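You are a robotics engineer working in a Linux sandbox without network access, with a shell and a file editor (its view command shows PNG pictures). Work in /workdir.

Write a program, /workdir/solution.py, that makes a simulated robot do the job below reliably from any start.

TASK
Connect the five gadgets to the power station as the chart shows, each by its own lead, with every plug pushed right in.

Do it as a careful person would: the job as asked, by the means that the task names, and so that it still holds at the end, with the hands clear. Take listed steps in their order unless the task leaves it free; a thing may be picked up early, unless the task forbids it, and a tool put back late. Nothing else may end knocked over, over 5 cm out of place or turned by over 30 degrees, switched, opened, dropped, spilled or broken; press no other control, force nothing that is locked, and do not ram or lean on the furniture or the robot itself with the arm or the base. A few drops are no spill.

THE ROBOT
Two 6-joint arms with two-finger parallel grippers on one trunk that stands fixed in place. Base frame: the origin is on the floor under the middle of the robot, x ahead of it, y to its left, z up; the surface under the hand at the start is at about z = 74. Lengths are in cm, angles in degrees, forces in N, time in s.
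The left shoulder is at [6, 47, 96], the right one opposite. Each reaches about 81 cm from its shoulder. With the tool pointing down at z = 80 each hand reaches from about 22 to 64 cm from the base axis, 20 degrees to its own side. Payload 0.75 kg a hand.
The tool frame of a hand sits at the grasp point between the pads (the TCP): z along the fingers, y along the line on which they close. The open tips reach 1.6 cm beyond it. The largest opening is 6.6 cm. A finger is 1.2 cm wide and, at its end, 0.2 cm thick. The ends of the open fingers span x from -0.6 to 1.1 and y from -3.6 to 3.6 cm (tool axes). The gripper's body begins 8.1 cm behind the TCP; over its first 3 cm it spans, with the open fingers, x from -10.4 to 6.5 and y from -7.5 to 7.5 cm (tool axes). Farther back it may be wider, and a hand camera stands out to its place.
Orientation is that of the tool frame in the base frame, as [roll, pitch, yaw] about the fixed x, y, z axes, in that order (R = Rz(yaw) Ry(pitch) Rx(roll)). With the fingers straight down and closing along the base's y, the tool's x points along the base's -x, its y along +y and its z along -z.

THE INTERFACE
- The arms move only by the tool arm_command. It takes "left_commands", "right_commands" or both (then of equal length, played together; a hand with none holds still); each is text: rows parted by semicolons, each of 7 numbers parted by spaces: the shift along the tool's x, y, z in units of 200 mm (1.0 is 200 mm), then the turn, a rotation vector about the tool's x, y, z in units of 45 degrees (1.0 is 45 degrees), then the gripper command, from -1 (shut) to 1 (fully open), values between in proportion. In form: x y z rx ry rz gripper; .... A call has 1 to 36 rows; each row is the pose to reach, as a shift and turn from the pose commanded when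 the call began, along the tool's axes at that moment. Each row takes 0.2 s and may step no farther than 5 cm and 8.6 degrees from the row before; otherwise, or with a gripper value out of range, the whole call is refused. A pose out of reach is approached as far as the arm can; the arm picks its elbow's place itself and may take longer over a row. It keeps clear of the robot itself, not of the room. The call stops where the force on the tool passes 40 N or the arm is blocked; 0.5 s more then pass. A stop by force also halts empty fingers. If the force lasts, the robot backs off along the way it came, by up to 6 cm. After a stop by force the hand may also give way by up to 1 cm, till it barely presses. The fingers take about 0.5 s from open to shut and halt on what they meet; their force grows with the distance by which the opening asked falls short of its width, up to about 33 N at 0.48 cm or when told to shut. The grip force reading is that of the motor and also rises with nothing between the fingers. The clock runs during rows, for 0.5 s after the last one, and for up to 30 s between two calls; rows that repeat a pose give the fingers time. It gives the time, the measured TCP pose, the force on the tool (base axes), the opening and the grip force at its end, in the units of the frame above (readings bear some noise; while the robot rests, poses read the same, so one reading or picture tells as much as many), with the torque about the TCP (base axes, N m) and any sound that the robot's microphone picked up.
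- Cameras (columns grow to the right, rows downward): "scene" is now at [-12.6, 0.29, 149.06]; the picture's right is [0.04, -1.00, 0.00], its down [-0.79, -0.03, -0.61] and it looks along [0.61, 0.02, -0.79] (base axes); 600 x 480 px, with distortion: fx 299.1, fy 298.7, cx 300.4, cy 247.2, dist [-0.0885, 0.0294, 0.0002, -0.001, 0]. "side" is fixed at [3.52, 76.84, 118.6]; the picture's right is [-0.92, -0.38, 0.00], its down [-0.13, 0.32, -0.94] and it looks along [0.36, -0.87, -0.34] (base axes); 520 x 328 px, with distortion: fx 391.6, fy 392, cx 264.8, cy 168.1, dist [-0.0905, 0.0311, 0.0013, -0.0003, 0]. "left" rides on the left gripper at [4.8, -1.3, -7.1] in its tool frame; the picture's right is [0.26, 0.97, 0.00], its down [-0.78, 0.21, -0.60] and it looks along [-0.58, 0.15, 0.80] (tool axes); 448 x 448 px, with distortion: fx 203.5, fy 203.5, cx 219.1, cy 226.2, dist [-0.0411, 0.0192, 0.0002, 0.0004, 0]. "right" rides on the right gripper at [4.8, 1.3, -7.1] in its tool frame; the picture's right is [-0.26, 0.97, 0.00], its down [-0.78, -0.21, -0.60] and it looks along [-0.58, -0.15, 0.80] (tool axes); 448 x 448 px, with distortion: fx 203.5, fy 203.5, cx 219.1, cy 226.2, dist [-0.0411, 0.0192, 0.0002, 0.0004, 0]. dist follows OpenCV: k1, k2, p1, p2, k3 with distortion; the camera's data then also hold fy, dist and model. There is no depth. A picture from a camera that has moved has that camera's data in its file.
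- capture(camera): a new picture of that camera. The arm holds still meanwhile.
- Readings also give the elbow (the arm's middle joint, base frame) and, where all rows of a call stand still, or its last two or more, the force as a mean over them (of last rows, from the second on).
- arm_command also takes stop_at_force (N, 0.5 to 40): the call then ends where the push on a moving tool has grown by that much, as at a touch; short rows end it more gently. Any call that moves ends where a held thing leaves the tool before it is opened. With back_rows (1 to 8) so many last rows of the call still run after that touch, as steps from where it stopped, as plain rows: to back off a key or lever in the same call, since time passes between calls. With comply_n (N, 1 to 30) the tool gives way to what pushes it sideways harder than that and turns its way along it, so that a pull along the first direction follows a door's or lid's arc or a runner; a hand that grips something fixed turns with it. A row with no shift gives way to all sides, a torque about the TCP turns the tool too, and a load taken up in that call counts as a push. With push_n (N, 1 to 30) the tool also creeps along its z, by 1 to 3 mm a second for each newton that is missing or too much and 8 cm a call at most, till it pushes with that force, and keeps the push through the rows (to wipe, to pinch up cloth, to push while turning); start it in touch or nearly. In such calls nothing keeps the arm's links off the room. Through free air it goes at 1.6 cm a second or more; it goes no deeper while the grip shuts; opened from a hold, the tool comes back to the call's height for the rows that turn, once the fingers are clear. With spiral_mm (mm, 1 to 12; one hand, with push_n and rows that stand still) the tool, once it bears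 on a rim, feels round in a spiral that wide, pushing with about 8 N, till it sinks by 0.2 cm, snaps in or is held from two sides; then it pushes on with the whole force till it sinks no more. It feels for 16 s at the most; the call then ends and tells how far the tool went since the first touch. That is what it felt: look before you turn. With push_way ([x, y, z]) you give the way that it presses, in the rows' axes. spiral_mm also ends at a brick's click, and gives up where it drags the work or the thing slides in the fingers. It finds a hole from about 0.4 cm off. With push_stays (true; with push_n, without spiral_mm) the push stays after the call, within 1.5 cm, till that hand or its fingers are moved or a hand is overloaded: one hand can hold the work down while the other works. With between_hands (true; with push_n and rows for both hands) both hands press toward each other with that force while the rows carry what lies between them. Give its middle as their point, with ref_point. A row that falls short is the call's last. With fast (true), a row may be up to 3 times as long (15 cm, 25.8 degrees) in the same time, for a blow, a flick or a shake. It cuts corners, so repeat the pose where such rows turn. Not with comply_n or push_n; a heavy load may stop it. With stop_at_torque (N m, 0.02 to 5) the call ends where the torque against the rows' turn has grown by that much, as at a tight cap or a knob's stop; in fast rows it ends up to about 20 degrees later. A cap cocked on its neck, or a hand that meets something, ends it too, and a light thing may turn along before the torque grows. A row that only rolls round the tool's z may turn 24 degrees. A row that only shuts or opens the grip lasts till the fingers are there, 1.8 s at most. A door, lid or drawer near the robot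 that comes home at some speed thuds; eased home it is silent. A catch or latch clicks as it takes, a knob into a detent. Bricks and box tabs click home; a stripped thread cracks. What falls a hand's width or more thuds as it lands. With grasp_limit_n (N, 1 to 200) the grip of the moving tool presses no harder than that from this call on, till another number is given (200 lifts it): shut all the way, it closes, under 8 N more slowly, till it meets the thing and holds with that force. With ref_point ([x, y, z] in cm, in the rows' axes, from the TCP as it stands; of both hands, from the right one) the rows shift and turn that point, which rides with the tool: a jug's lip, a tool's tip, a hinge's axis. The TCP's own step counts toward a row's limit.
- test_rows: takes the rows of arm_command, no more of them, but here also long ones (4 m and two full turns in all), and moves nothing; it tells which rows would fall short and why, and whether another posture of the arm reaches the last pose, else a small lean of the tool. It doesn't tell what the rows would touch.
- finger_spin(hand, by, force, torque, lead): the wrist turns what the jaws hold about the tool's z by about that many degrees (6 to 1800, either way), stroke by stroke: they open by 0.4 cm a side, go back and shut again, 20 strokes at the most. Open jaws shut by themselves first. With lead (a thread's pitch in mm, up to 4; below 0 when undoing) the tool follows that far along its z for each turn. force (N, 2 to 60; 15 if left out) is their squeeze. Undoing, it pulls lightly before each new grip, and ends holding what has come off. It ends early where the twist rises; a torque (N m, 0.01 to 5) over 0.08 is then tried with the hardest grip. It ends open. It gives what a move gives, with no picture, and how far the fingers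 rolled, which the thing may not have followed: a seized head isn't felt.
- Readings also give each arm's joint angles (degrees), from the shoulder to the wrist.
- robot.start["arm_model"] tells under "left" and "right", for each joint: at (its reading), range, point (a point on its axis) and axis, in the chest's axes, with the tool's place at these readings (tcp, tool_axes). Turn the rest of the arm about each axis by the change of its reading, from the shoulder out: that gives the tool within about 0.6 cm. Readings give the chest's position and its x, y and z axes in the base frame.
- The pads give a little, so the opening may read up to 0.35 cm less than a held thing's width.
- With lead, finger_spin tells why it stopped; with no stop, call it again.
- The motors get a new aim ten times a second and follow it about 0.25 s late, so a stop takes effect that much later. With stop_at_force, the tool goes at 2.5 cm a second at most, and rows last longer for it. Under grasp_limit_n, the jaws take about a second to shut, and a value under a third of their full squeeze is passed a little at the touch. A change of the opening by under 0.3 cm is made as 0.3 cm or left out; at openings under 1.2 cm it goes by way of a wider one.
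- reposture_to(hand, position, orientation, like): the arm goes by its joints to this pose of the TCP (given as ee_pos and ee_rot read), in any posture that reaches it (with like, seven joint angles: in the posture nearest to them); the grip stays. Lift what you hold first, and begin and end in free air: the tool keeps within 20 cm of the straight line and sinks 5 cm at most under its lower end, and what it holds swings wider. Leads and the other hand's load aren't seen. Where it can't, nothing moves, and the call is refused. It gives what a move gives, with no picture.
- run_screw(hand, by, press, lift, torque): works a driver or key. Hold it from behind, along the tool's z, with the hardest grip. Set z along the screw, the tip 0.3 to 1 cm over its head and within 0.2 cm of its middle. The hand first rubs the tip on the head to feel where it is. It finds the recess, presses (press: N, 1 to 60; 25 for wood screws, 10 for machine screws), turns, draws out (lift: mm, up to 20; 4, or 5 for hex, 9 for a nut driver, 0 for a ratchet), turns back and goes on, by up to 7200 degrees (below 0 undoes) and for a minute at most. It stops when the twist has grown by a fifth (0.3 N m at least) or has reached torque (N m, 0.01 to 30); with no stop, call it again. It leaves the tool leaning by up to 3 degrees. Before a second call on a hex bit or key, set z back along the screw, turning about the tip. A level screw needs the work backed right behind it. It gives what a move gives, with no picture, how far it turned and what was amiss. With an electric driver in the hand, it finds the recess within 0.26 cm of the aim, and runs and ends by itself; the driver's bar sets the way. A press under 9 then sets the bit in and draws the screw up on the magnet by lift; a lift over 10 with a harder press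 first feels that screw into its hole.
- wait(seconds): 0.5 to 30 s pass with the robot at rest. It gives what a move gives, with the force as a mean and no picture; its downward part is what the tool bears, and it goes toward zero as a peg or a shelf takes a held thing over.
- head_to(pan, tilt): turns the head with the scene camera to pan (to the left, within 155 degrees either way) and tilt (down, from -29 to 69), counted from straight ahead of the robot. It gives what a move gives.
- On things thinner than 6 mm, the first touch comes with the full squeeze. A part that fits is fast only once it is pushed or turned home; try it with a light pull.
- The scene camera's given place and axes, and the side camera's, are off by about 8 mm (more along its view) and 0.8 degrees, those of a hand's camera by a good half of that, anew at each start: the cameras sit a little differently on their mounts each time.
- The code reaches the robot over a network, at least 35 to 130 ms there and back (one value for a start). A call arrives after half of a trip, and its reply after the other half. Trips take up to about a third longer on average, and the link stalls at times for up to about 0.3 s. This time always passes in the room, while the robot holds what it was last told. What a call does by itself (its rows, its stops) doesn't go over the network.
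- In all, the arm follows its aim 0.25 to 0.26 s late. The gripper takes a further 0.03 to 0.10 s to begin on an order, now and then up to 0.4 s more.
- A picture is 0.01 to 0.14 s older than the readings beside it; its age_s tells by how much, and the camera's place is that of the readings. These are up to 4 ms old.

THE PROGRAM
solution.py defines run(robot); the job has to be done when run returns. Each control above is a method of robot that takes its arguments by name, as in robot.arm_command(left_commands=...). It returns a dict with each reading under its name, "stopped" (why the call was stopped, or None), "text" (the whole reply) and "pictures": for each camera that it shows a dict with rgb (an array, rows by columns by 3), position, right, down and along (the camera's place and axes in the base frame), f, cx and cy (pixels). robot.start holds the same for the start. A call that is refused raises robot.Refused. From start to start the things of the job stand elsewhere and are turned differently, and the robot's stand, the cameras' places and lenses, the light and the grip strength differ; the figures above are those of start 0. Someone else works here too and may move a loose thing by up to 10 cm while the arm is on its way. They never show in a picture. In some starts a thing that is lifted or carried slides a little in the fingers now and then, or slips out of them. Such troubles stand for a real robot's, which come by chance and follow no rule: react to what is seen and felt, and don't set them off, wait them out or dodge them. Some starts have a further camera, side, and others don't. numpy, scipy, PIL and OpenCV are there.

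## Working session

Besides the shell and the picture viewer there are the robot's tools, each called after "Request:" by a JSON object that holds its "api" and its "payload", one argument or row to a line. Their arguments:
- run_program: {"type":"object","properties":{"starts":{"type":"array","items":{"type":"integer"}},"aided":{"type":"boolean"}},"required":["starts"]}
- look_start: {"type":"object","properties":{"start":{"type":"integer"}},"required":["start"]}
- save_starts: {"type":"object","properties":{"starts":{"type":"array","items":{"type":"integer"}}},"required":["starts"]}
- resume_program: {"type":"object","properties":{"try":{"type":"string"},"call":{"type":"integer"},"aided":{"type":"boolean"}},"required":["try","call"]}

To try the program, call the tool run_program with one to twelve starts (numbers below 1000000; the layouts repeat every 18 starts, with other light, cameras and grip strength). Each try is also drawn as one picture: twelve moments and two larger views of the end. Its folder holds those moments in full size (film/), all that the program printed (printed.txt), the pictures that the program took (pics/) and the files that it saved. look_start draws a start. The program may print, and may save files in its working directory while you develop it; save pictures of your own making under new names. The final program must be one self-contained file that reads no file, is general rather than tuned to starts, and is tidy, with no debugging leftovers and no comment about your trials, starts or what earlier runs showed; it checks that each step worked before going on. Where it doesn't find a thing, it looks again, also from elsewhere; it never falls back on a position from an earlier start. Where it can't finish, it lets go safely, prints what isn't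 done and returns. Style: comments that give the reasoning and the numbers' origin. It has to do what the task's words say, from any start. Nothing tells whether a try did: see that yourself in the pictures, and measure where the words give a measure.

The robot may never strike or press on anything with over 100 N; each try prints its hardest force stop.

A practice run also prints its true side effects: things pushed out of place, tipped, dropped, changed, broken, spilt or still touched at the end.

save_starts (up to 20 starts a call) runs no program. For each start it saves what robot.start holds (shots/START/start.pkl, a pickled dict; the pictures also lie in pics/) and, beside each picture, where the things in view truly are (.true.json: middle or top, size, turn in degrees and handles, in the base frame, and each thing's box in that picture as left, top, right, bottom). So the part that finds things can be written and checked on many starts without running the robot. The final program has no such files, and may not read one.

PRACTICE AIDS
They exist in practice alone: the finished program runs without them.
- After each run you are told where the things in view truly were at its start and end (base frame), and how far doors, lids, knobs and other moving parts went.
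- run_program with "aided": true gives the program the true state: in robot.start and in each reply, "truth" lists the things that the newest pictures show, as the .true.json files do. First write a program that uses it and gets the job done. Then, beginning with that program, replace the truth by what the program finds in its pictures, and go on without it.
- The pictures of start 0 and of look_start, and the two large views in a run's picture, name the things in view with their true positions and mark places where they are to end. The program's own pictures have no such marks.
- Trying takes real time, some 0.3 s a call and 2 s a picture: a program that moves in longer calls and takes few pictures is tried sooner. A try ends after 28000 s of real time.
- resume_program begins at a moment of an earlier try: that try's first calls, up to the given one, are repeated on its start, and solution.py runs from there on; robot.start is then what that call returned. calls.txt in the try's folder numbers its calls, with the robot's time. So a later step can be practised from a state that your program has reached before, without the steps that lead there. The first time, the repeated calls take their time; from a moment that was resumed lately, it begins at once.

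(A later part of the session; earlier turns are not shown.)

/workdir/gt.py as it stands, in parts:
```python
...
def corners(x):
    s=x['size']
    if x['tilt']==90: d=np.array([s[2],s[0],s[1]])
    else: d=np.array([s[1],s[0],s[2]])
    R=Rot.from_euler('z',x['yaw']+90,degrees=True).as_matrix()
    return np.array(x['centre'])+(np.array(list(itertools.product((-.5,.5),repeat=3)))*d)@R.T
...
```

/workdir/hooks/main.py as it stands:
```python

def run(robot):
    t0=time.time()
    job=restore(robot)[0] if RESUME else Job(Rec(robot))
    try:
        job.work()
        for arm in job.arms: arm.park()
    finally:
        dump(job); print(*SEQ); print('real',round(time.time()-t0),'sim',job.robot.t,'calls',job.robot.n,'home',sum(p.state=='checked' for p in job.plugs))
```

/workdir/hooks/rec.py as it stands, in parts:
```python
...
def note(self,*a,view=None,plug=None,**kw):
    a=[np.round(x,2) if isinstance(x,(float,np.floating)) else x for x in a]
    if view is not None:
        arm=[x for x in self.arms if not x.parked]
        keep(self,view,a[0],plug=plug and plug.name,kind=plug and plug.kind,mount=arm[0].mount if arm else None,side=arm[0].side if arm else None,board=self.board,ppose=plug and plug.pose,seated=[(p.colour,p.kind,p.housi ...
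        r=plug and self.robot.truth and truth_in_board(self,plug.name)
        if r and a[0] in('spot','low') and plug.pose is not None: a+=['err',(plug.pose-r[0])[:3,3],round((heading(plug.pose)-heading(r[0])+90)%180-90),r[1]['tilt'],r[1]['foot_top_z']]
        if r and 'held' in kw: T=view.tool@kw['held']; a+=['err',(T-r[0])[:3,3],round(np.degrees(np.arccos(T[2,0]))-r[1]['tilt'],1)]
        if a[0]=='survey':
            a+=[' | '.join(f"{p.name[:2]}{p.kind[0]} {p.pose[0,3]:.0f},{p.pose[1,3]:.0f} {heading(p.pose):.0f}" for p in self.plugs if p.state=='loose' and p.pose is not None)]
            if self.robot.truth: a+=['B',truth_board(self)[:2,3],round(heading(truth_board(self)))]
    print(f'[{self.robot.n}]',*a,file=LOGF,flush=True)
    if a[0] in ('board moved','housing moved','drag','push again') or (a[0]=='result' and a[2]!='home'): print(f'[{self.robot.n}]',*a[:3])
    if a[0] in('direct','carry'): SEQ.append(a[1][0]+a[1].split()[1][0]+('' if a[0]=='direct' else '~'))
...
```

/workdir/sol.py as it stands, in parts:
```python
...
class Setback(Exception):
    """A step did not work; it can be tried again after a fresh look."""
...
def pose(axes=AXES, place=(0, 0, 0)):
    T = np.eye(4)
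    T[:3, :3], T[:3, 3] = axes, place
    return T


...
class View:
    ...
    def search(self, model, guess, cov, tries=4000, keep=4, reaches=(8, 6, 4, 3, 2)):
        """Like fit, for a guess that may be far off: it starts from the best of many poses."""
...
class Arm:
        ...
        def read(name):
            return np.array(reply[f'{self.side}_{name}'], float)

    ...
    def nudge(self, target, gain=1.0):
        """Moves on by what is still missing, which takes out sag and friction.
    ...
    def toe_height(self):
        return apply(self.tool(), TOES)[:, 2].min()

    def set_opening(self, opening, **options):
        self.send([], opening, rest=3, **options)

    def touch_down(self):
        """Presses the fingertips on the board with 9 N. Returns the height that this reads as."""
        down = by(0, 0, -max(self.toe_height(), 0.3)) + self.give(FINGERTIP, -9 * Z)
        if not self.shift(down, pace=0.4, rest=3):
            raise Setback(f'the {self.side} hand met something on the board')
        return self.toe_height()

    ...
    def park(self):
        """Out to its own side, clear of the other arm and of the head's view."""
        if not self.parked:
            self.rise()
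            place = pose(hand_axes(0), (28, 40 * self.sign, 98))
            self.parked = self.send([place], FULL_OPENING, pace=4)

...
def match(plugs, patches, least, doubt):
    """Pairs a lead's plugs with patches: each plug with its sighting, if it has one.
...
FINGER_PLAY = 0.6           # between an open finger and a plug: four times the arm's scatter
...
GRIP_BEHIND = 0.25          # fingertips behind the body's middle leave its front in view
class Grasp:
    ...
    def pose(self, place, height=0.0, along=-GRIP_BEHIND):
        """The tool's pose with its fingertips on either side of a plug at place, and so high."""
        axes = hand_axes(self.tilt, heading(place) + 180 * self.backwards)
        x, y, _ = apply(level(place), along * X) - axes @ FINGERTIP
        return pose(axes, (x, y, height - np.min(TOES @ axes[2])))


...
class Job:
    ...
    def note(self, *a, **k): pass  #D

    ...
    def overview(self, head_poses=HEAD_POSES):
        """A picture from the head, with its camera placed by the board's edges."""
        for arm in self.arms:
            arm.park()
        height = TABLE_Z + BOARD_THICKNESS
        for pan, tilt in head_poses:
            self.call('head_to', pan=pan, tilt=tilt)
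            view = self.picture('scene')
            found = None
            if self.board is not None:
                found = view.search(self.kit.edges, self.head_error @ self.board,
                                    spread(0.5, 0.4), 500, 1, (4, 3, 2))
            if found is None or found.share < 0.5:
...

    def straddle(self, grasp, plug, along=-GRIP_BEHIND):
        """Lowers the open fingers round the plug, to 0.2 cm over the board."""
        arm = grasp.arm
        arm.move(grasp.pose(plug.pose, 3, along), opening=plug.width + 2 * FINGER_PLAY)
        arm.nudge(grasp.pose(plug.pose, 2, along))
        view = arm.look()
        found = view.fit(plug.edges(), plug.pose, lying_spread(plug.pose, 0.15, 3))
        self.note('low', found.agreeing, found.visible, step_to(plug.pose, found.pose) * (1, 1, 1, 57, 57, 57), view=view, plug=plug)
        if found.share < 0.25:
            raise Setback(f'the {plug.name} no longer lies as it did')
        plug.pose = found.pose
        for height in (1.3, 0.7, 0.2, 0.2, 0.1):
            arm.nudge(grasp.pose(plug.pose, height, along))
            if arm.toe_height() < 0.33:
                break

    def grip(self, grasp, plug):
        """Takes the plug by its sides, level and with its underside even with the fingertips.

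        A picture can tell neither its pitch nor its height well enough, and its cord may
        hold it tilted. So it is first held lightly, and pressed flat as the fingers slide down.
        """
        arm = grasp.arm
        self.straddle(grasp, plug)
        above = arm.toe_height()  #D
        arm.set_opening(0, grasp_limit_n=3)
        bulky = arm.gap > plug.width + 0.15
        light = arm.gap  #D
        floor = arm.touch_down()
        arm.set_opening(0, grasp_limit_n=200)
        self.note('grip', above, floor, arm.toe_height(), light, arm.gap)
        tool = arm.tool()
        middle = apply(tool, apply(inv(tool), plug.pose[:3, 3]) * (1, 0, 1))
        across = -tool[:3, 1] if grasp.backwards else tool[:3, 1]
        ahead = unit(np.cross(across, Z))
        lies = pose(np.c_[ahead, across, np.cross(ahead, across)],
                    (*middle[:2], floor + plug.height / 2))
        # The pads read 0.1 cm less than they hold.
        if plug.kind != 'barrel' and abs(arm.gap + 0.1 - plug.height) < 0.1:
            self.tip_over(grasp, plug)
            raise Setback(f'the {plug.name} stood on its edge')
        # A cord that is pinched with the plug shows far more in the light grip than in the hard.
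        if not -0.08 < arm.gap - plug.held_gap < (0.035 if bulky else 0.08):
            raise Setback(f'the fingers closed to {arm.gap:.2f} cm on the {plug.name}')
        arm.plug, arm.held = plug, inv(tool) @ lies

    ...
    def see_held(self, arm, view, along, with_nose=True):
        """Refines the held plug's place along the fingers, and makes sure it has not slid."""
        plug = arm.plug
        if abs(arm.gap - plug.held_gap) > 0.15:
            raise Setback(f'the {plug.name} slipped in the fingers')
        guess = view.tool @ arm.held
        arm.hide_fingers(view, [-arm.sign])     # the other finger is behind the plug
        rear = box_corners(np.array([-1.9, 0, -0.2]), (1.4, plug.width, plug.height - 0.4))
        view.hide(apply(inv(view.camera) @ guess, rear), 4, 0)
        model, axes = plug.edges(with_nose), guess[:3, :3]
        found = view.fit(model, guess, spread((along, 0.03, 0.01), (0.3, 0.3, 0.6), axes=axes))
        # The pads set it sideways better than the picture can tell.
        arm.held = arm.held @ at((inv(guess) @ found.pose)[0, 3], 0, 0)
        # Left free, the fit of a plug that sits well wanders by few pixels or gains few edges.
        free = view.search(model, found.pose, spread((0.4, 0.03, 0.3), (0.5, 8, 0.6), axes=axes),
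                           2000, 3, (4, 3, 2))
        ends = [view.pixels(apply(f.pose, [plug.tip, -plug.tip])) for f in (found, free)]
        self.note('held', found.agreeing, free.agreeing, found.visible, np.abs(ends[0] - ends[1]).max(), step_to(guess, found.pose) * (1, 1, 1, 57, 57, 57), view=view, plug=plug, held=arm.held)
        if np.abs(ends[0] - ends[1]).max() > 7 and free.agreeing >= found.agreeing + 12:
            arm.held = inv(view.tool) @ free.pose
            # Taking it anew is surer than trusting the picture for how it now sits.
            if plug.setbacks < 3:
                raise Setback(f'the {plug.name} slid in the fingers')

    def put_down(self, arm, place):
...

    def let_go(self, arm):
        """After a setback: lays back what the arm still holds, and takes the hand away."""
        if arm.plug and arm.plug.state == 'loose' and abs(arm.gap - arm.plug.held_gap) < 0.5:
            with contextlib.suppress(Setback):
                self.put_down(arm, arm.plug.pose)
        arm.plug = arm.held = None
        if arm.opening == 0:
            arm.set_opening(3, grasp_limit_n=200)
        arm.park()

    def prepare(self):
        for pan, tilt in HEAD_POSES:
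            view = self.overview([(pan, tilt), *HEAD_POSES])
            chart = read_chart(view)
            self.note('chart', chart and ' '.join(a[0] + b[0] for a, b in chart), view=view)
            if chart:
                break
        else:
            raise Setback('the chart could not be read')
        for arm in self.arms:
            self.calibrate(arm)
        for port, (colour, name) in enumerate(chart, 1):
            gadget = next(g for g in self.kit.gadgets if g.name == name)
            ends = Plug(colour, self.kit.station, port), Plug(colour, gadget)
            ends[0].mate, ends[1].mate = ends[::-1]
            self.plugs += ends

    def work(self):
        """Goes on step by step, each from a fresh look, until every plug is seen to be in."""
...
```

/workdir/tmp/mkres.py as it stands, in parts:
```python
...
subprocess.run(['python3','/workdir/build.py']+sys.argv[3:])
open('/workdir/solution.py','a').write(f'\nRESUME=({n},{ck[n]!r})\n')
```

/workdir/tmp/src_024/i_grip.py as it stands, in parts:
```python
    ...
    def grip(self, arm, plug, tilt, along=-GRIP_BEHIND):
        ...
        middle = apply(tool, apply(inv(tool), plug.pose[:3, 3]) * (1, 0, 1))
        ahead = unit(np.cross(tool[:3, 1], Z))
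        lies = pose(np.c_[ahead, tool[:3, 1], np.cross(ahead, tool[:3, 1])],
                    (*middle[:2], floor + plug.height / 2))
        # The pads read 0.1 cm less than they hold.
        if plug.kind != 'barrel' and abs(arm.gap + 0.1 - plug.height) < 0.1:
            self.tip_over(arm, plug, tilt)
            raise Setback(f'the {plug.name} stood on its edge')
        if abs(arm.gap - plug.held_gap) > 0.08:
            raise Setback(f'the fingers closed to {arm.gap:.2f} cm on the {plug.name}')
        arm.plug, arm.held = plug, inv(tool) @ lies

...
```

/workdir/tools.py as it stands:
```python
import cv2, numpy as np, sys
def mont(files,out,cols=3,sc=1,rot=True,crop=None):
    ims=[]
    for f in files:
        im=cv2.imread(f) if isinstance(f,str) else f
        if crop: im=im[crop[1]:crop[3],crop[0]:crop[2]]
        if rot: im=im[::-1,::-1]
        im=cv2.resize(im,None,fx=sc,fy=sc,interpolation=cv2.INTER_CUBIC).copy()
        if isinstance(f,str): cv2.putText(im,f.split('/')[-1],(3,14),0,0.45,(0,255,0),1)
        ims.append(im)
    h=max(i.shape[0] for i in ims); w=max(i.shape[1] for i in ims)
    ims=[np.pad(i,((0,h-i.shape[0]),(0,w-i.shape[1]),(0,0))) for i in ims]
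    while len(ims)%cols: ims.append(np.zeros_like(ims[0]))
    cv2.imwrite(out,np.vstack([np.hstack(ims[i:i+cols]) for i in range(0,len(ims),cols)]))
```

```bash
cd /workdir && python3 - <<'E'
p='src/i_grip.py'; s=open(p).read()
s=s.replace('''    def straddle(self, grasp, plug, along=-GRIP_BEHIND):
        """Lowers the open fingers round the plug, to 0.2 cm over the board."""''','''    def straddle(self, grasp, plug, along=-GRIP_BEHIND, low=0.2):
        """Lowers the open fingers round the plug, to about low over the board."""''')
s=s.replace('''        for height in (1.3, 0.7, 0.2, 0.2, 0.1):
            arm.nudge(grasp.pose(plug.pose, height, along))
            if arm.toe_height() < 0.33:
                break
''','''        for height in (1.3, low + 0.4, low, low, low - 0.1):
            arm.nudge(grasp.pose(plug.pose, height, along))
            if arm.toe_height() < low + 0.1:
                break
''')
s=s.replace('''        arm.set_opening(0, grasp_limit_n=3)
        bulky = arm.gap > plug.width + 0.15
        light = arm.gap  #D
        floor = arm.touch_down()
        arm.set_opening(0, grasp_limit_n=200)
        self.note('grip', above, floor, arm.toe_height(), light, arm.gap)
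''','''        arm.set_opening(0, grasp_limit_n=3)
        light = arm.gap  #D
        if arm.gap > plug.width + 0.07:
            # Its cord has rolled it, and the pads hold it across two corners. From higher up
            # they meet only the upper one, and push the plug flat.
            arm.set_opening(plug.width + 2 * FINGER_PLAY)
            self.straddle(grasp, plug, low=0.55)
            arm.set_opening(0, grasp_limit_n=3)
            self.note('regrip', plug.name, light, arm.gap, arm.toe_height())
        floor = arm.touch_down()
        # A cord that is pinched with the plug shows far more in the light grip than in the hard.
        if arm.gap > plug.width + 0.1:
            raise Setback(f'the fingers do not close squarely on the {plug.name}')
        arm.set_opening(0, grasp_limit_n=200)
        self.note('grip', above, floor, arm.toe_height(), light, arm.gap)
''')
s=s.replace('''        # A cord that is pinched with the plug shows far more in the light grip than in the hard.
        if not -0.08 < arm.gap - plug.held_gap < (0.035 if bulky else 0.08):
''','''        if abs(arm.gap - plug.held_gap) > 0.08:
''')
s=s.replace('''        if np.abs(ends[0] - ends[1]).max() > 7 and free.agreeing >= found.agreeing + 12:
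''','''        if (np.abs(ends[0] - ends[1]).max() > 7
                and free.agreeing >= found.agreeing + min(12, 0.7 * found.agreeing)):
''')
open(p,'w').write(s)
p='hooks/rec.py'; s=open(p).read()
s=s.replace("('board moved','housing moved','drag','push again')","('board moved','housing moved','drag','push again','regrip')")
open(p,'w').write(s)
E
python3 build.py rec main && python3 tmp/names.py sol.py | head
```

```text
unused local first in corner_arcs
unused local dy in edges
unused local side in plug_edges
unused local view in spot_plugs
unused local loop in outside
unused local cleared in lead_order
unused local paper in names
unused local z in names
unused local v in insert
unused local swung in carry
```

```bash
cd /workdir && sed -i 's/self.straddle(grasp, plug, low=0.55)/self.straddle(grasp, plug, low=0.6)/' src/i_grip.py && cat > src/l_run.py <<'E'


def run(robot):
    job = Job(robot)
    job.work()
    job.clear_hands()
    if not job.plugs:
        print('Not done: no lead is plugged in.')
    remarks = {'loose': 'is not in', 'in': 'could not be checked in', 'doubtful': 'may not be right in'}
    for plug in job.plugs:
        if plug.state in remarks:
            print(f'Not done: the {plug.name} {remarks[plug.state]} the {plug.housing.name}.')
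    if job.plugs and all(plug.state == 'checked' for plug in job.plugs):
        print('All five gadgets are connected.')
E
python3 - <<'E'
p='/workdir/src/k_plan.py'; s=open(p).read()
a=s.index('    def let_go(self, arm):'); b=s.index('    def prepare(self):')
s=s[:a]+'''    def clear_hands(self):
        """Lays back what a hand still holds, and takes both hands away."""
        for arm in self.arms:
            if arm.plug and arm.plug.state == 'loose' and abs(arm.gap - arm.plug.held_gap) < 0.5:
                with contextlib.suppress(Setback, self.robot.Refused):
                    self.put_down(arm, arm.plug.pose)
            arm.plug = arm.held = None
            with contextlib.suppress(self.robot.Refused):
                if arm.opening == 0:
                    arm.set_opening(3, grasp_limit_n=200)
                arm.park()

'''+s[b:]
s=s.replace('''                for arm in self.arms:
                    self.let_go(arm)
''','''                self.clear_hands()
''')
open(p,'w').write(s)
E
cat > build.py <<'E'
import glob,sys,re
src=''.join(open(f).read() for f in sorted(glob.glob('/workdir/src/[a-y]*_*.py'),key=lambda f:f.replace('_',' ')))
open('/workdir/sol.py','w').write(src)
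def strip(src):
    out=[l for l in src.split('\n') if not l.rstrip().endswith('#D') and not re.match(r'\s*self\.(job\.)?note\(',l)]
    s='\n'.join(out)
    s=re.sub(r'\n{4,}','\n\n\n',s); s=re.sub(r'\n{3,}(?=    )','\n\n',s)
    return s
open('/workdir/final.py','w').write(strip(src))
if len(sys.argv)>1:
    if sys.argv[1]=='final': open('/workdir/solution.py','w').write(strip(src))
    else: open('/workdir/solution.py','w').write(src+''.join(open('/workdir/hooks/'+n+'.py').read() for n in sys.argv[1:]))
E
sed -i 's/for arm in job.arms: arm.park()/job.clear_hands()/' hooks/main.py
python3 build.py rec main && python3 -c "import ast;ast.parse(open('final.py').read())" && grep -c "note" final.py; cp -r src tmp/src_030; nproc; free -g | head -2
```

```text
0
2
               total        used        free      shared  buff/cache   available
Mem:               3           0           3           0           0           3
```

Request:
{"api": "run_program", "payload": {
  "starts": [6,15,10,11,14,17,20,30],
  "aided": true
}}

```text
start 6: the program ran to its end; ended at 1032 s after 739 calls; force stops 6, the hardest at 40 N; side effects: none; picture: runs/030_start6/film.png
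truly, at the start (base frame, cm): red charging lead middle [32.4, -10.1, 75.1]; red wide plug middle [43.9, -7.3, 75.3], turned -91.0 degrees; red small plug middle [43.9, -13.1, 75.5], turned -91.0 degrees; yellow charging lead middle [32.9, 30.4, 75.1]; yellow wide plug middle [44.3, 33.2, 75.3], turned -91.0 degrees; yellow small plug middle [44.1, 27.4, 75.3], turned -91.0 degrees; black charging lead middle [32.7, 16.9, 75.1]; black wide plug middle [44.2, 19.7, 75.3], turned -91.0 degrees; black small plug middle [44.1, 13.9, 75.5], turned -91.0 degrees; white charging lead middle [32.3, -23.6, 75.1]; white wide plug middle [43.8, -20.8, 75.3], turned -91.0 degrees; white small plug middle [43.6, -26.6, 75.3], turned -91.0 degrees; purple charging lead middle [32.6, 3.4, 75.1]; purple wide plug middle [44.0, 6.2, 75.3], turned -91.0 degrees; purple small plug middle [43.8, 0.4, 75.3], turned -91.0 degrees; charging board middle [43.1, 3.3, 76.0], turned -91.0 degrees
truly, at the end (base frame, cm): red charging lead middle [42.7, 0.6, 76.2]; red wide plug middle [49.9, 13.7, 78.0], turned -85.0 degrees; red small plug middle [54.7, -9.8, 77.1], turned -92.0 degrees; yellow charging lead middle [45.5, 22.7, 76.4]; yellow wide plug middle [50.0, 10.1, 78.1], turned -92.0 degrees; yellow small plug middle [55.6, 33.6, 77.1], turned -89.0 degrees; black charging lead middle [42.7, -7.2, 76.3]; black wide plug middle [49.9, 6.2, 78.1], turned -90.0 degrees; black small plug middle [54.0, -19.3, 77.1], turned -92.0 degrees; white charging lead middle [45.2, 14.2, 77.4]; white wide plug middle [49.9, 2.5, 78.1], turned -92.0 degrees; white small plug middle [56.5, 23.1, 77.1], turned -90.0 degrees; purple charging lead middle [41.5, -14.8, 75.9]; purple wide plug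 middle [49.9, -1.4, 78.1], turned -90.0 degrees; purple small plug middle [50.5, -28.9, 77.1], turned -90.0 degrees; battery pack middle [56.9, -28.9, 76.9], turned -90.0 degrees
ps~ bs~ pw rs rw~ rw bs~ bw bs yw ys ww~ ww ws~ ws ps
real 986 sim 1032.0 calls 739 home 10

start 15: the program ran to its end; ended at 1067 s after 750 calls; force stops 3, the hardest at 40 N; side effects: none; picture: runs/030_start15/film.png
truly, at the start (base frame, cm): red charging lead middle [32.2, -20.5, 75.1]; red wide plug middle [43.6, -17.6, 75.3], turned -90.0 degrees; red small plug middle [43.6, -23.4, 75.5], turned -90.0 degrees; yellow charging lead middle [32.2, 20.0, 75.1]; yellow wide plug middle [43.6, 22.9, 75.3], turned -90.0 degrees; yellow small plug middle [43.5, 17.1, 75.3], turned -90.0 degrees; black charging lead middle [32.2, 6.5, 75.1]; black wide plug middle [43.6, 9.4, 75.3], turned -90.0 degrees; black small plug middle [43.6, 3.6, 75.5], turned -90.0 degrees; white charging lead middle [32.2, -34.0, 75.1]; white wide plug middle [43.6, -31.1, 75.3], turned -90.0 degrees; white small plug middle [43.5, -36.9, 75.3], turned -90.0 degrees; purple charging lead middle [32.2, -7.0, 75.1]; purple wide plug middle [43.6, -4.1, 75.3], turned -90.0 degrees; purple small plug middle [43.5, -9.9, 75.3], turned -90.0 degrees; charging board middle [42.7, -7.0, 76.0], turned -90.0 degrees
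truly, at the end (base frame, cm): red charging lead middle [42.5, -9.4, 76.2]; red wide plug middle [49.5, 3.6, 78.1], turned -90.0 degrees; red small plug middle [54.5, -20.0, 77.1], turned -91.0 degrees; yellow charging lead middle [45.0, 12.3, 76.4]; yellow wide plug middle [49.5, -0.2, 78.1], turned -91.0 degrees; yellow small plug middle [54.9, 23.5, 77.1], turned -89.0 degrees; black charging lead middle [42.4, -17.6, 76.4]; black wide plug middle [49.5, -4.1, 78.1], turned -89.0 degrees; black small plug middle [53.9, -29.5, 77.1], turned -91.0 degrees; white charging lead middle [44.3, 3.8, 77.4]; white wide plug middle [49.5, -7.7, 78.1], turned -93.0 degrees; white small plug middle [55.8, 13.0, 77.1], turned -89.0 degrees; purple charging lead middle [41.3, -25.1, 75.9]; purple wide plug middle [49.5, -11.7, 78.1], turned -90.0 degrees; purple small plug middle [50.4, -39.1, 77.1], turned -90.0 degrees; battery pack middle [56.8, -39.0, 76.9], turned -90.0 degrees
[675] housing moved battery [  8.77 -31.32]
bs~ ps~ pw rs rw~ rw bs~ bw bs yw ys ww ws~ ws~ ws ps~ ps
real 1030 sim 1067.1 calls 750 home 10

start 10: the program ran to its end; ended at 1537 s after 1006 calls; force stops 2, the hardest at 40 N; side effects: none; picture: runs/030_start10/film.png
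truly, at the start (base frame, cm): red charging lead middle [28.5, -14.0, 75.1]; red wide plug middle [39.9, -10.9, 75.3], turned -89.0 degrees; red small plug middle [40.0, -16.7, 75.5], turned -89.0 degrees; yellow charging lead middle [27.9, 26.5, 75.1]; yellow wide plug middle [39.2, 29.6, 75.3], turned -89.0 degrees; yellow small plug middle [39.2, 23.8, 75.3], turned -89.0 degrees; black charging lead middle [28.1, 13.0, 75.1]; black wide plug middle [39.4, 16.1, 75.3], turned -89.0 degrees; black small plug middle [39.6, 10.3, 75.5], turned -89.0 degrees; white charging lead middle [28.8, -27.5, 75.1]; white wide plug middle [40.1, -24.4, 75.3], turned -89.0 degrees; white small plug middle [40.1, -30.2, 75.3], turned -89.0 degrees; purple charging lead middle [28.3, -0.5, 75.1]; purple wide plug middle [39.7, 2.6, 75.3], turned -89.0 degrees; purple small plug middle [39.6, -3.2, 75.3], turned -89.0 degrees; night light middle [54.8, -22.6, 79.5], turned -89.0 degrees
truly, at the end (base frame, cm): red charging lead middle [38.6, -2.6, 76.0]; red wide plug middle [45.5, 10.3, 78.1], turned -89.0 degrees; red small plug middle [50.9, -13.1, 77.1], turned -90.0 degrees; yellow charging lead middle [40.8, 19.0, 76.4]; yellow wide plug middle [45.5, 6.5, 78.1], turned -90.0 degrees; yellow small plug middle [50.5, 30.3, 77.1], turned -87.0 degrees; black charging lead middle [38.7, -10.8, 76.1]; black wide plug middle [45.6, 2.7, 78.1], turned -88.0 degrees; black small plug middle [50.4, -22.5, 77.1], turned -91.0 degrees; white charging lead middle [40.0, 10.8, 77.8]; white wide plug middle [45.7, -1.1, 78.1], turned -90.0 degrees; white small plug middle [51.7, 19.9, 77.1], turned -88.0 degrees; purple charging lead middle [37.6, -18.8, 76.1]; purple wide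 plug middle [45.7, -5.0, 78.1], turned -89.0 degrees; purple small plug middle [47.1, -32.3, 77.1], turned -89.0 degrees; battery pack middle [53.5, -32.1, 76.9], turned -89.0 degrees
[562] regrip white small plug 1.48
Setback: the left arm was stopped on its way.
Setback: the white small plug stood on its edge.
Setback: the left arm was stopped on its way.
Setback: the white small plug stood on its edge.
Setback: the left arm was stopped on its way.
Setback: the white small plug stood on its edge.
ps~ bs~ pw~ rs rw~ rw bs~ bw bs yw ys ww ws~ ws~ ws~ ws~ ws ws ws~ ws~ ws ws ws ws ws pw ps
real 1348 sim 1537.1 calls 1006 home 10

start 11: the program ran to its end; ended at 1012 s after 724 calls; force stops 2, the hardest at 40 N; side effects: none; picture: runs/030_start11/film.png
truly, at the start (base frame, cm): red charging lead middle [27.2, -20.5, 75.1]; red wide plug middle [38.6, -17.6, 75.3], turned -90.0 degrees; red small plug middle [38.6, -23.4, 75.5], turned -90.0 degrees; yellow charging lead middle [27.2, 20.0, 75.1]; yellow wide plug middle [38.6, 22.9, 75.3], turned -90.0 degrees; yellow small plug middle [38.5, 17.1, 75.3], turned -90.0 degrees; black charging lead middle [27.2, 6.5, 75.1]; black wide plug middle [38.6, 9.4, 75.3], turned -90.0 degrees; black small plug middle [38.6, 3.6, 75.5], turned -90.0 degrees; white charging lead middle [27.2, -34.0, 75.1]; white wide plug middle [38.6, -31.1, 75.3], turned -90.0 degrees; white small plug middle [38.5, -36.9, 75.3], turned -90.0 degrees; purple charging lead middle [27.2, -7.0, 75.1]; purple wide plug middle [38.6, -4.1, 75.3], turned -90.0 degrees; purple small plug middle [38.5, -9.9, 75.3], turned -90.0 degrees; night light middle [53.3, -29.5, 79.5], turned -90.0 degrees
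truly, at the end (base frame, cm): red charging lead middle [37.5, -9.2, 75.9]; red wide plug middle [44.5, 3.6, 78.1], turned -89.0 degrees; red small plug middle [49.5, -19.9, 77.1], turned -91.0 degrees; yellow charging lead middle [40.0, 12.4, 76.4]; yellow wide plug middle [44.5, -0.2, 78.1], turned -91.0 degrees; yellow small plug middle [49.9, 23.4, 77.1], turned -89.0 degrees; black charging lead middle [37.5, -17.5, 76.1]; black wide plug middle [44.5, -4.0, 78.1], turned -89.0 degrees; black small plug middle [48.9, -29.4, 77.1], turned -91.0 degrees; white charging lead middle [39.7, 3.6, 77.3]; white wide plug middle [44.5, -7.8, 78.1], turned -91.0 degrees; white small plug middle [50.9, 12.9, 77.1], turned -87.0 degrees; purple charging lead middle [36.3, -25.5, 76.1]; purple wide plug middle [44.5, -11.6, 78.1], turned -90.0 degrees; purple small plug middle [45.4, -39.0, 77.1], turned -90.0 degrees; battery pack middle [51.8, -39.0, 76.9], turned -90.0 degrees
ps~ bs~ pw~ rs rw~ rw bs~ bw bs yw ys ww ws~ ws pw ps
real 990 sim 1011.8 calls 724 home 10

start 14: the program ran to its end; ended at 1289 s after 860 calls; force stops 2, the hardest at 40 N; side effects: none; picture: runs/030_start14/film.png
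truly, at the start (base frame, cm): red charging lead middle [28.4, -15.5, 75.1]; red wide plug middle [39.9, -12.7, 75.3], turned -91.0 degrees; red small plug middle [39.8, -18.5, 75.5], turned -91.0 degrees; yellow charging lead middle [28.9, 25.0, 75.1]; yellow wide plug middle [40.3, 27.8, 75.3], turned -91.0 degrees; yellow small plug middle [40.1, 22.0, 75.3], turned -91.0 degrees; black charging lead middle [28.8, 11.5, 75.1]; black wide plug middle [40.2, 14.3, 75.3], turned -91.0 degrees; black small plug middle [40.1, 8.5, 75.5], turned -91.0 degrees; white charging lead middle [28.3, -29.0, 75.1]; white wide plug middle [39.7, -26.2, 75.3], turned -91.0 degrees; white small plug middle [39.5, -32.0, 75.3], turned -91.0 degrees; purple charging lead middle [28.6, -2.0, 75.1]; purple wide plug middle [40.0, 0.8, 75.3], turned -91.0 degrees; purple small plug middle [39.8, -5.0, 75.3], turned -91.0 degrees; alarm clock middle [56.0, 17.7, 78.8], turned -91.0 degrees
truly, at the end (base frame, cm): red charging lead middle [38.8, -4.3, 76.0]; red wide plug middle [46.0, 8.4, 78.1], turned -90.0 degrees; red small plug middle [50.8, -15.1, 77.1], turned -92.0 degrees; yellow charging lead middle [41.6, 17.4, 76.4]; yellow wide plug middle [45.9, 4.7, 78.1], turned -94.0 degrees; yellow small plug middle [51.6, 28.2, 77.1], turned -89.0 degrees; black charging lead middle [38.7, -12.6, 76.1]; black wide plug middle [45.9, 0.7, 78.1], turned -89.0 degrees; black small plug middle [50.1, -24.7, 77.1], turned -92.0 degrees; white charging lead middle [40.9, 9.1, 77.9]; white wide plug middle [45.9, -3.0, 78.1], turned -91.0 degrees; white small plug middle [52.5, 17.7, 77.1], turned -90.0 degrees; purple charging lead middle [37.4, -20.6, 76.1]; purple wide plug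 middle [45.9, -6.9, 78.0], turned -90.0 degrees; purple small plug middle [46.4, -34.3, 77.1], turned -91.0 degrees; battery pack middle [52.9, -34.3, 76.9], turned -90.0 degrees
[696] drag purple small plug 0.5
Setback: a cord lay against the purple small plug.
bs~ ps~ pw~ rs rw~ rw bs~ bw bs yw ys ww ws~ ws~ ws~ ws~ ws~ ws ps~ ps~ pw ps
real 1202 sim 1289.1 calls 860 home 10

start 17: the program ran to its end; ended at 1075 s after 752 calls; force stops 4, the hardest at 40 N; side effects: none; picture: runs/030_start17/film.png
truly, at the start (base frame, cm): red charging lead middle [32.2, -15.5, 75.1]; red wide plug middle [43.6, -12.6, 75.3], turned -90.0 degrees; red small plug middle [43.6, -18.4, 75.5], turned -90.0 degrees; yellow charging lead middle [32.2, 25.0, 75.1]; yellow wide plug middle [43.6, 27.9, 75.3], turned -90.0 degrees; yellow small plug middle [43.5, 22.1, 75.3], turned -90.0 degrees; black charging lead middle [32.2, 11.5, 75.1]; black wide plug middle [43.6, 14.4, 75.3], turned -90.0 degrees; black small plug middle [43.6, 8.6, 75.5], turned -90.0 degrees; white charging lead middle [32.2, -29.0, 75.1]; white wide plug middle [43.6, -26.1, 75.3], turned -90.0 degrees; white small plug middle [43.5, -31.9, 75.3], turned -90.0 degrees; purple charging lead middle [32.2, -2.0, 75.1]; purple wide plug middle [43.6, 0.9, 75.3], turned -90.0 degrees; purple small plug middle [43.5, -4.9, 75.3], turned -90.0 degrees; night light middle [58.3, -24.5, 79.5], turned -90.0 degrees
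truly, at the end (base frame, cm): red charging lead middle [42.5, -4.5, 76.2]; red wide plug middle [49.5, 8.6, 78.1], turned -90.0 degrees; red small plug middle [54.4, -14.9, 77.1], turned -91.0 degrees; yellow charging lead middle [45.0, 17.3, 76.4]; yellow wide plug middle [49.5, 4.8, 78.1], turned -90.0 degrees; yellow small plug middle [54.9, 28.4, 77.1], turned -89.0 degrees; black charging lead middle [42.4, -12.5, 76.4]; black wide plug middle [49.5, 1.0, 78.1], turned -88.0 degrees; black small plug middle [53.9, -24.4, 77.1], turned -91.0 degrees; white charging lead middle [44.9, 9.3, 77.7]; white wide plug middle [49.5, -2.8, 78.1], turned -91.0 degrees; white small plug middle [55.9, 18.0, 77.1], turned -90.0 degrees; purple charging lead middle [41.3, -20.0, 75.9]; purple wide plug middle [49.5, -6.6, 78.1], turned -90.0 degrees; purple small plug middle [50.4, -34.0, 77.1], turned -90.0 degrees; battery pack middle [56.8, -34.0, 76.9], turned -90.0 degrees
[585] drag white small plug 0.5
Setback: a cord lay against the white small plug.
ps~ bs~ pw rs rw~ rw bs~ bw bs yw ys ww ws~ ws ws ps~ ps
real 1017 sim 1075.0 calls 752 home 10

start 20: the program ran to its end; ended at 1018 s after 735 calls; force stops 3, the hardest at 40 N; side effects: none; picture: runs/030_start20/film.png
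truly, at the start (base frame, cm): red charging lead middle [27.2, -20.5, 75.1]; red wide plug middle [38.6, -17.6, 75.3], turned -90.0 degrees; red small plug middle [38.6, -23.4, 75.5], turned -90.0 degrees; yellow charging lead middle [27.2, 20.0, 75.1]; yellow wide plug middle [38.6, 22.9, 75.3], turned -90.0 degrees; yellow small plug middle [38.5, 17.1, 75.3], turned -90.0 degrees; black charging lead middle [27.2, 6.5, 75.1]; black wide plug middle [38.6, 9.4, 75.3], turned -90.0 degrees; black small plug middle [38.6, 3.6, 75.5], turned -90.0 degrees; white charging lead middle [27.2, -34.0, 75.1]; white wide plug middle [38.6, -31.1, 75.3], turned -90.0 degrees; white small plug middle [38.5, -36.9, 75.3], turned -90.0 degrees; purple charging lead middle [27.2, -7.0, 75.1]; purple wide plug middle [38.6, -4.1, 75.3], turned -90.0 degrees; purple small plug middle [38.5, -9.9, 75.3], turned -90.0 degrees; power station middle [51.1, -4.0, 79.1], turned -90.0 degrees
truly, at the end (base frame, cm): red charging lead middle [37.5, -9.2, 76.0]; red wide plug middle [44.5, 3.7, 78.1], turned -90.0 degrees; red small plug middle [49.5, -19.9, 77.1], turned -91.0 degrees; yellow charging lead middle [40.0, 12.5, 76.4]; yellow wide plug middle [44.5, 0.0, 78.1], turned -91.0 degrees; yellow small plug middle [49.9, 23.5, 77.1], turned -89.0 degrees; black charging lead middle [37.5, -17.4, 76.1]; black wide plug middle [44.5, -3.9, 78.1], turned -90.0 degrees; black small plug middle [48.9, -29.4, 77.1], turned -91.0 degrees; white charging lead middle [39.6, 3.7, 77.4]; white wide plug middle [44.5, -7.7, 78.1], turned -90.0 degrees; white small plug middle [50.9, 12.9, 77.1], turned -89.0 degrees; purple charging lead middle [36.3, -25.5, 76.1]; purple wide plug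 middle [44.5, -11.5, 78.1], turned -90.0 degrees; purple small plug middle [45.4, -39.0, 77.1], turned -90.0 degrees; battery pack middle [51.8, -39.0, 76.9], turned -90.0 degrees
ps~ bs~ pw~ rs rw~ rw bs~ bw bs yw ys ww ws~ ws pw ps
real 1003 sim 1017.8 calls 735 home 10

start 30: the program ran to its end; ended at 1026 s after 726 calls; force stops 4, the hardest at 40 N; side effects: none; picture: runs/030_start30/film.png
truly, at the start (base frame, cm): red charging lead middle [33.8, -21.1, 75.1]; red wide plug middle [45.2, -18.0, 75.3], turned -89.0 degrees; red small plug middle [45.3, -23.8, 75.5], turned -89.0 degrees; yellow charging lead middle [33.0, 19.3, 75.1]; yellow wide plug middle [44.3, 22.5, 75.3], turned -89.0 degrees; yellow small plug middle [44.3, 16.7, 75.3], turned -89.0 degrees; black charging lead middle [33.3, 5.9, 75.1]; black wide plug middle [44.6, 9.0, 75.3], turned -89.0 degrees; black small plug middle [44.7, 3.2, 75.5], turned -89.0 degrees; white charging lead middle [34.1, -34.6, 75.1]; white wide plug middle [45.4, -31.5, 75.3], turned -89.0 degrees; white small plug middle [45.4, -37.3, 75.3], turned -89.0 degrees; purple charging lead middle [33.5, -7.6, 75.1]; purple wide plug middle [44.9, -4.5, 75.3], turned -89.0 degrees; purple small plug middle [44.9, -10.3, 75.3], turned -89.0 degrees; charging board middle [44.0, -7.4, 76.0], turned -89.0 degrees
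truly, at the end (base frame, cm): red charging lead middle [43.9, -10.1, 76.2]; red wide plug middle [50.5, 3.2, 78.0], turned -86.0 degrees; red small plug middle [56.1, -20.1, 77.1], turned -90.0 degrees; yellow charging lead middle [46.2, 12.1, 76.2]; yellow wide plug middle [50.6, -0.4, 78.1], turned -91.0 degrees; yellow small plug middle [55.6, 23.3, 77.1], turned -88.0 degrees; black charging lead middle [43.9, -18.0, 76.4]; black wide plug middle [50.7, -4.4, 78.1], turned -87.0 degrees; black small plug middle [55.7, -29.6, 77.1], turned -90.0 degrees; white charging lead middle [46.7, 5.4, 77.3]; white wide plug middle [50.9, -8.1, 78.1], turned -89.0 degrees; white small plug middle [56.8, 12.9, 77.1], turned -89.0 degrees; purple charging lead middle [43.0, -25.5, 76.0]; purple wide plug middle [51.0, -11.9, 78.1], turned -89.0 degrees; purple small plug middle [52.4, -39.3, 77.1], turned -89.0 degrees; battery pack middle [58.8, -39.1, 76.9], turned -89.0 degrees
[617] regrip white small plug 1.52
ps~ bs~ pw rs rw~ rw bs~ bw bs yw~ yw ys ww ws~ ws ps
real 991 sim 1025.5 calls 726 home 10
```

View /workdir/runs/030_start10/film.png

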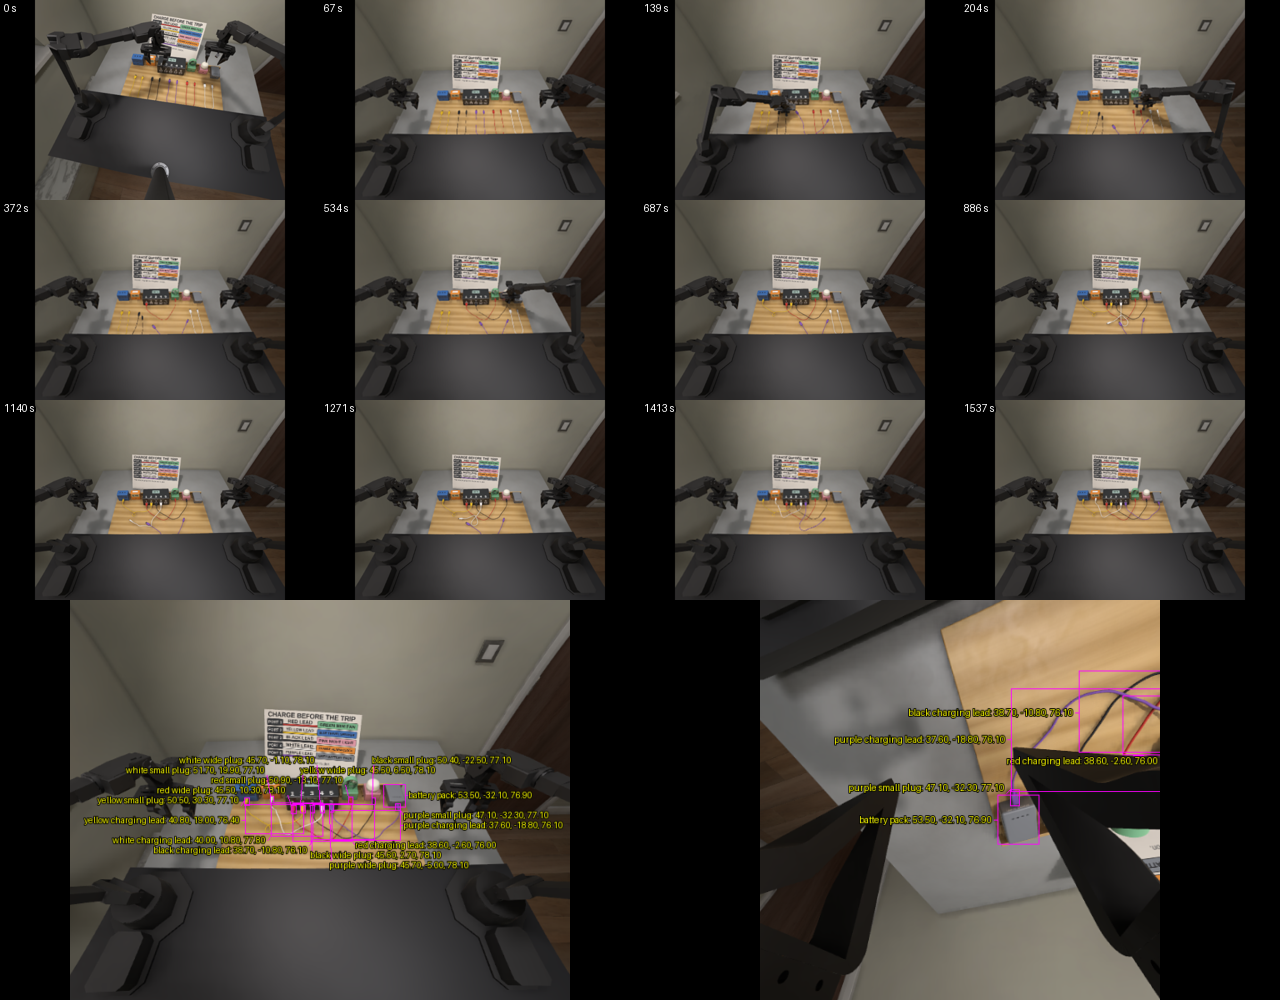

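```bash
cd /workdir && awk -F'[][]' '$2>=500 && $2<=900' runs/030_start10/log.txt | grep -E "carry|direct|Setback|STOP|grip|cords|spot|result|out of" | cut -c1-190
```

```text
[510] STOP stopped in row 3 (right hand): the force on the tool passed its limit at 40 N (the readings are from after the stop); the commanded pose is now the measured one
[512] STOP stopped in row 4 (right hand): the force on the tool passed its limit at 40 N (the readings are from after the stop); the commanded pose is now the measured one
[516] result white wide plug home err [-0.04  0.12 -0.45] -1.2
[523] spot err [0.08 0.09 0.05] -1 90 [74.9, 75.7]
[523] carry white small plug right 15 [-11.   -5.5   0.    0. ] room 2.17 cost 4.01 
[525] spot err [-0.01 -0.18  0.05] 0 90 [74.9, 75.7]
[525] cords white small plug 2.0
[534] grip 0.2 0.17 0.16 1.27 1.19
[545] spot err [ 0.03  0.04 -0.27] 1 90 [74.9, 76.2]
[545] carry white small plug right 15 [-9.   6.5  0.   0. ] room 4.39 cost 3.85 
[547] spot err [-0.07  0.16 -0.28] 1 90 [74.9, 76.2]
[547] cords white small plug 1.06
[562] regrip white small plug 1.48 1.46 0.38
[564] grip 0.22 -0.08 -0.08 1.48 1.18
[575] spot err [-0.29 -0.01 -0.07] 1 88 [74.9, 75.9]
[575] carry white small plug right 20 [-10.   11.5   0.   30. ] room 4.54 cost 2.04 
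[578] spot err [-0.35  0.04 -0.11] 0 88 [74.9, 75.9]
[578] cords white small plug 1.86
[586] grip 0.2 -0.28 -0.28 1.27 1.19
[597] spot err [-0.25  0.12  0.01] 0 90 [74.9, 75.7]
[597] carry white small plug left 15 [-9. 16.  0. 15.] room 5.37 cost 2.78 back
[599] spot err [-0.41  0.1   0.02] 0 90 [74.9, 75.7]
[599] cords white small plug 2.0
[608] grip 0.23 -0.15 -0.14 1.27 1.19
[619] spot err [-0.14  0.11  0.07] 20 90 [74.9, 76.2]
[619] direct white small plug left 15 0.0
[628] spot err [-0.04  0.29  0.06] 18 90 [74.9, 76.2]
[628] cords white small plug 2.0
[637] grip 0.27 0.18 0.19 0.76 0.76
[639] left hand out of reach, approached as far as the arm can: row 7 (row 7: joint 6 at its end (1 is at the shoulder); short by 0.2 cm and 4.0 degrees)
[639] Setback the left arm was stopped on its way
[645] spot err [-0.02  0.12  0.06] 86 90 [74.9, 76.2]
[645] direct white small plug left 15 0.0
[654] spot err [ 0.1   0.22 -0.03] 66 90 [74.9, 76.2]
[654] cords white small plug 2.0
[663] grip 0.28 0.01 0.01 0.77 0.76
[668] Setback the white small plug stood on its edge
[673] spot err [0.   0.12 0.  ] 0 89 [74.9, 75.8]
[673] carry white small plug right 25 [-9. 13.  0. 30.] room 3.69 cost 2.52 
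[676] spot err [0.   0.08 0.  ] 0 89 [74.9, 75.8]
[676] cords white small plug 2.0
[685] grip 0.26 -0.32 -0.33 1.27 1.19
[696] spot err [-0.03  0.21  0.  ] 0 90 [74.9, 75.8]
[696] carry white small plug left 15 [-8.  25.5  0.  15. ] room 6.08 cost 2.74 back
[698] spot err [-0.21  0.13  0.  ] 0 90 [74.9, 75.8]
[698] cords white small plug 2.0
[707] grip 0.12 -0.12 -0.12 1.27 1.19
[718] spot err [0.01 0.19 0.07] 32 90 [74.9, 76.2]
[718] direct white small plug left 15 0.0
[727] spot err [0.21 0.6  0.05] 22 90 [74.9, 76.2]
[727] cords white small plug 2.0
[736] grip 0.06 -0.08 -0.08 0.83 0.74
[738] left hand out of reach, approached as far as the arm can: row 7 (row 7: joint 6 at its end (1 is at the shoulder); short by 0.2 cm and 6.0 degrees)
[738] Setback the left arm was stopped on its way
[744] spot err [ 0.09  0.15 -0.03] 84 90 [74.9, 76.2]
[744] direct white small plug left 15 0.0
[753] spot err [0.15 0.22 0.06] 38 90 [74.9, 76.2]
[753] cords white small plug 2.0
[762] grip 0.24 -0.08 -0.08 0.83 0.74
[769] Setback the white small plug stood on its edge
[774] spot err [ 0.05  0.08 -0.03] -85 90 [74.9, 76.2]
[774] direct white small plug left 15 0.0
[783] spot err [ 0.12  0.23 -0.04] -85 90 [74.9, 76.2]
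[783] cords white small plug 2.0
[792] grip 0.16 0.01 0.0 0.76 0.76
[794] left hand out of reach, approached as far as the arm can: row 7 (row 7: joint 6 at its end (1 is at the shoulder); short by 0.1 cm and 4.0 degrees)
[794] Setback the left arm was stopped on its way
[800] spot err [ 0.13  0.05 -0.03] -87 86 [74.9, 76.4]
[800] direct white small plug left 15 0.0
[809] spot err [ 0.17  0.19 -0.13] -89 86 [74.8, 76.5]
[809] cords white small plug 1.7
[819] grip 0.21 -0.09 -0.09 0.76 0.76
[824] Setback the white small plug stood on its edge
[829] spot err [ 0.14  0.12 -0.16] 2 88 [74.9, 76.2]
[829] direct white small plug left 15 0.0
[838] spot err [ 0.1   0.46 -0.1 ] 0 90 [74.9, 75.8]
[838] cords white small plug 2.0
[848] grip 0.18 -0.09 -0.09 1.27 1.19
[873] result white small plug home err [ 0.26  0.23 -0.21] -1.0
[880] spot err [0.01 0.17 0.05] 0 90 [74.9, 75.8]
[880] direct purple wide plug right 15 0.0
[890] spot err [-0.18  0.09  0.03] -1 90 [74.9, 75.8]
[890] cords purple wide plug 2.0
[899] grip 0.2 -0.38 -0.38 1.67 1.58
```

```bash
cd /workdir && for s in 6 15 10 11 14 17 20 30; do echo "== $s $(grep -m1 survey runs/030_start$s/log.txt | sed 's/.*B/B/')"; python3 - <<E
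import re
L=open('runs/030_start$s/log.txt').read().split('\n')
for i,l in enumerate(L):
    if re.search(r'(carry|direct) white',l):
        nxt=[x for x in L[i:] if ' survey ' in x][0]
        w=' '.join(re.findall(r'wh. -?\d+,-?\d+ -?\d+',nxt))
        print('  ',re.sub(r'\s+',' ',l)[:100],'->',w)
E
done; cat tmp/tp.py | head -40
```

```text
== 6 B [43.1  3.3] -1
   [512] carry white wide plug right 15 [-14. -14.5 0. -60. ] room 3.73 cost 4.73  -> whw -13,-15 -13 whf -1,-28 -16
   [534] direct white wide plug left 32 3.21 -> whf -1,-28 -16
   [590] carry white small plug right 15 [-15. -14. 0. -60.] room 3.59 cost 3.36  -> whf -15,-14 -60
   [612] direct white small plug left 16 0.25 -> 
== 15 B [42.7 -7. ] 0
   [503] direct white wide plug right 15 0.0 -> whf 1,-30 -0
   [554] carry white small plug right 15 [-12. 14.5 0. 15. ] room 6.16 cost 4.55  -> whf -12,14 15
   [576] carry white small plug right 18 [-5. 12.5 0. 0. ] room 3.25 cost 1.7  -> whf -5,12 0
   [599] direct white small plug left 15 0.01 -> 
== 10 B [38.8 -0.3] 1
   [470] direct white wide plug right 15 0.41 -> whf 1,-30 0
   [523] carry white small plug right 15 [-11. -5.5 0. 0. ] room 2.17 cost 4.01  -> whf -8,-5 43
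   [545] carry white small plug right 15 [-9. 6.5 0. 0. ] room 4.39 cost 3.85  -> whf -7,5 107
   [575] carry white small plug right 20 [-10. 11.5 0. 30. ] room 4.54 cost 2.04  -> whf -9,8 112
   [597] carry white small plug left 15 [-9. 16. 0. 15.] room 5.37 cost 2.78 back -> whf -9,16 15
   [619] direct white small plug left 15 0.0 -> whf -8,14 60
   [645] direct white small plug left 15 0.0 -> whf -7,8 100
   [673] carry white small plug right 25 [-9. 13. 0. 30.] room 3.69 cost 2.52  -> whf -9,11 105
   [696] carry white small plug left 15 [-8. 25.5 0. 15. ] room 6.08 cost 2.74 back -> whf -7,24 65
   [718] direct white small plug left 15 0.0 -> whf -7,22 55
   [744] direct white small plug left 15 0.0 -> whf -7,22 54
   [774] direct white small plug left 15 0.0 -> whf -7,20 60
   [800] direct white small plug left 15 0.0 -> whf -5,15 87
   [829] direct white small plug left 15 0.0 -> 
== 11 B [37.7 -7. ] 0
   [474] direct white wide plug right 15 0.0 -> whf 1,-30 -0
   [524] carry white small plug right 15 [-6. 11.5 0. 0. ] room 4.84 cost 4.4  -> whf -6,11 0
   [546] direct white small plug left 15 0.0 -> 
== 14 B [39.1 -2.1] -1
   [481] direct white wide plug right 15 0.0 -> whf 1,-30 0
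   [531] carry white small plug right 15 [-11. -4.5 0. 0. ] room 2.23 cost 4.7  -> whf -8,-5 38
   [553] carry white small plug right 15 [ 3. -6. 0. -30.] room 2.84 cost 4.75  -> whf 3,-6 -30
   [575] carry white small plug right 15 [ -9. -5.5 0. -30. ] room 1.66 cost 4.7  -> whf -6,-6 13
   [598] carry white small plug right 15 [ 3. -6. 0. -30.] room 2.78 cost 4.75  -> whf 3,-6 -30
   [620] carry white small plug right 15 [-10. -12.5 0. -45. ] room 3.03 cost 5.08  -> whf -10,-13 -45
   [642] direct white small plug left 33 2.98 -> 
== 17 B [42.7 -2. ] 0
   [501] direct white wide plug right 19 0.83 -> whf 1,-30 -0
   [553] carry white small plug right 15 [-15. -12. 0. -60.] room 2.7 cost 5.53  -> whf -15,-12 -60
   [575] direct white small plug left 24 1.39 -> whf -18,-11 -86
   [600] direct white small plug left 16 0.98 -> 
== 20 B [37.7 -7. ] 0
   [482] direct white wide plug right 15 0.0 -> whf 1,-30 0
   [533] carry white small plug right 15 [-6. 11.5 0. 0. ] room 4.9 cost 4.38  -> whf -6,11 -0
   [555] direct white small plug left 15 0.0 -> 
== 30 B [44.  -7.4] 1
   [521] direct white wide plug right 15 0.0 -> whf 1,-30 -0
   [571] carry white small plug right 15 [-14. 14. 0. 0.] room 6.0 cost 4.8  -> whf -14,14 0
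   [593] direct white small plug left 17 0.54 -> 
from lab import *
tops(sys.argv[1],cols=4,per=4,out=sys.argv[2] if len(sys.argv)>2 else 'tmp/b.png')
```

```bash
cd /workdir && grep -n "def tops" -A28 lab.py
```

```text
30:def tops(run,out='tmp/b.png',cols=3,sel=slice(None),per=6):
31-    mont([top(e,per) for e in load(run) if e['tag']=='survey'][sel],out,cols,1,rot=False)
```

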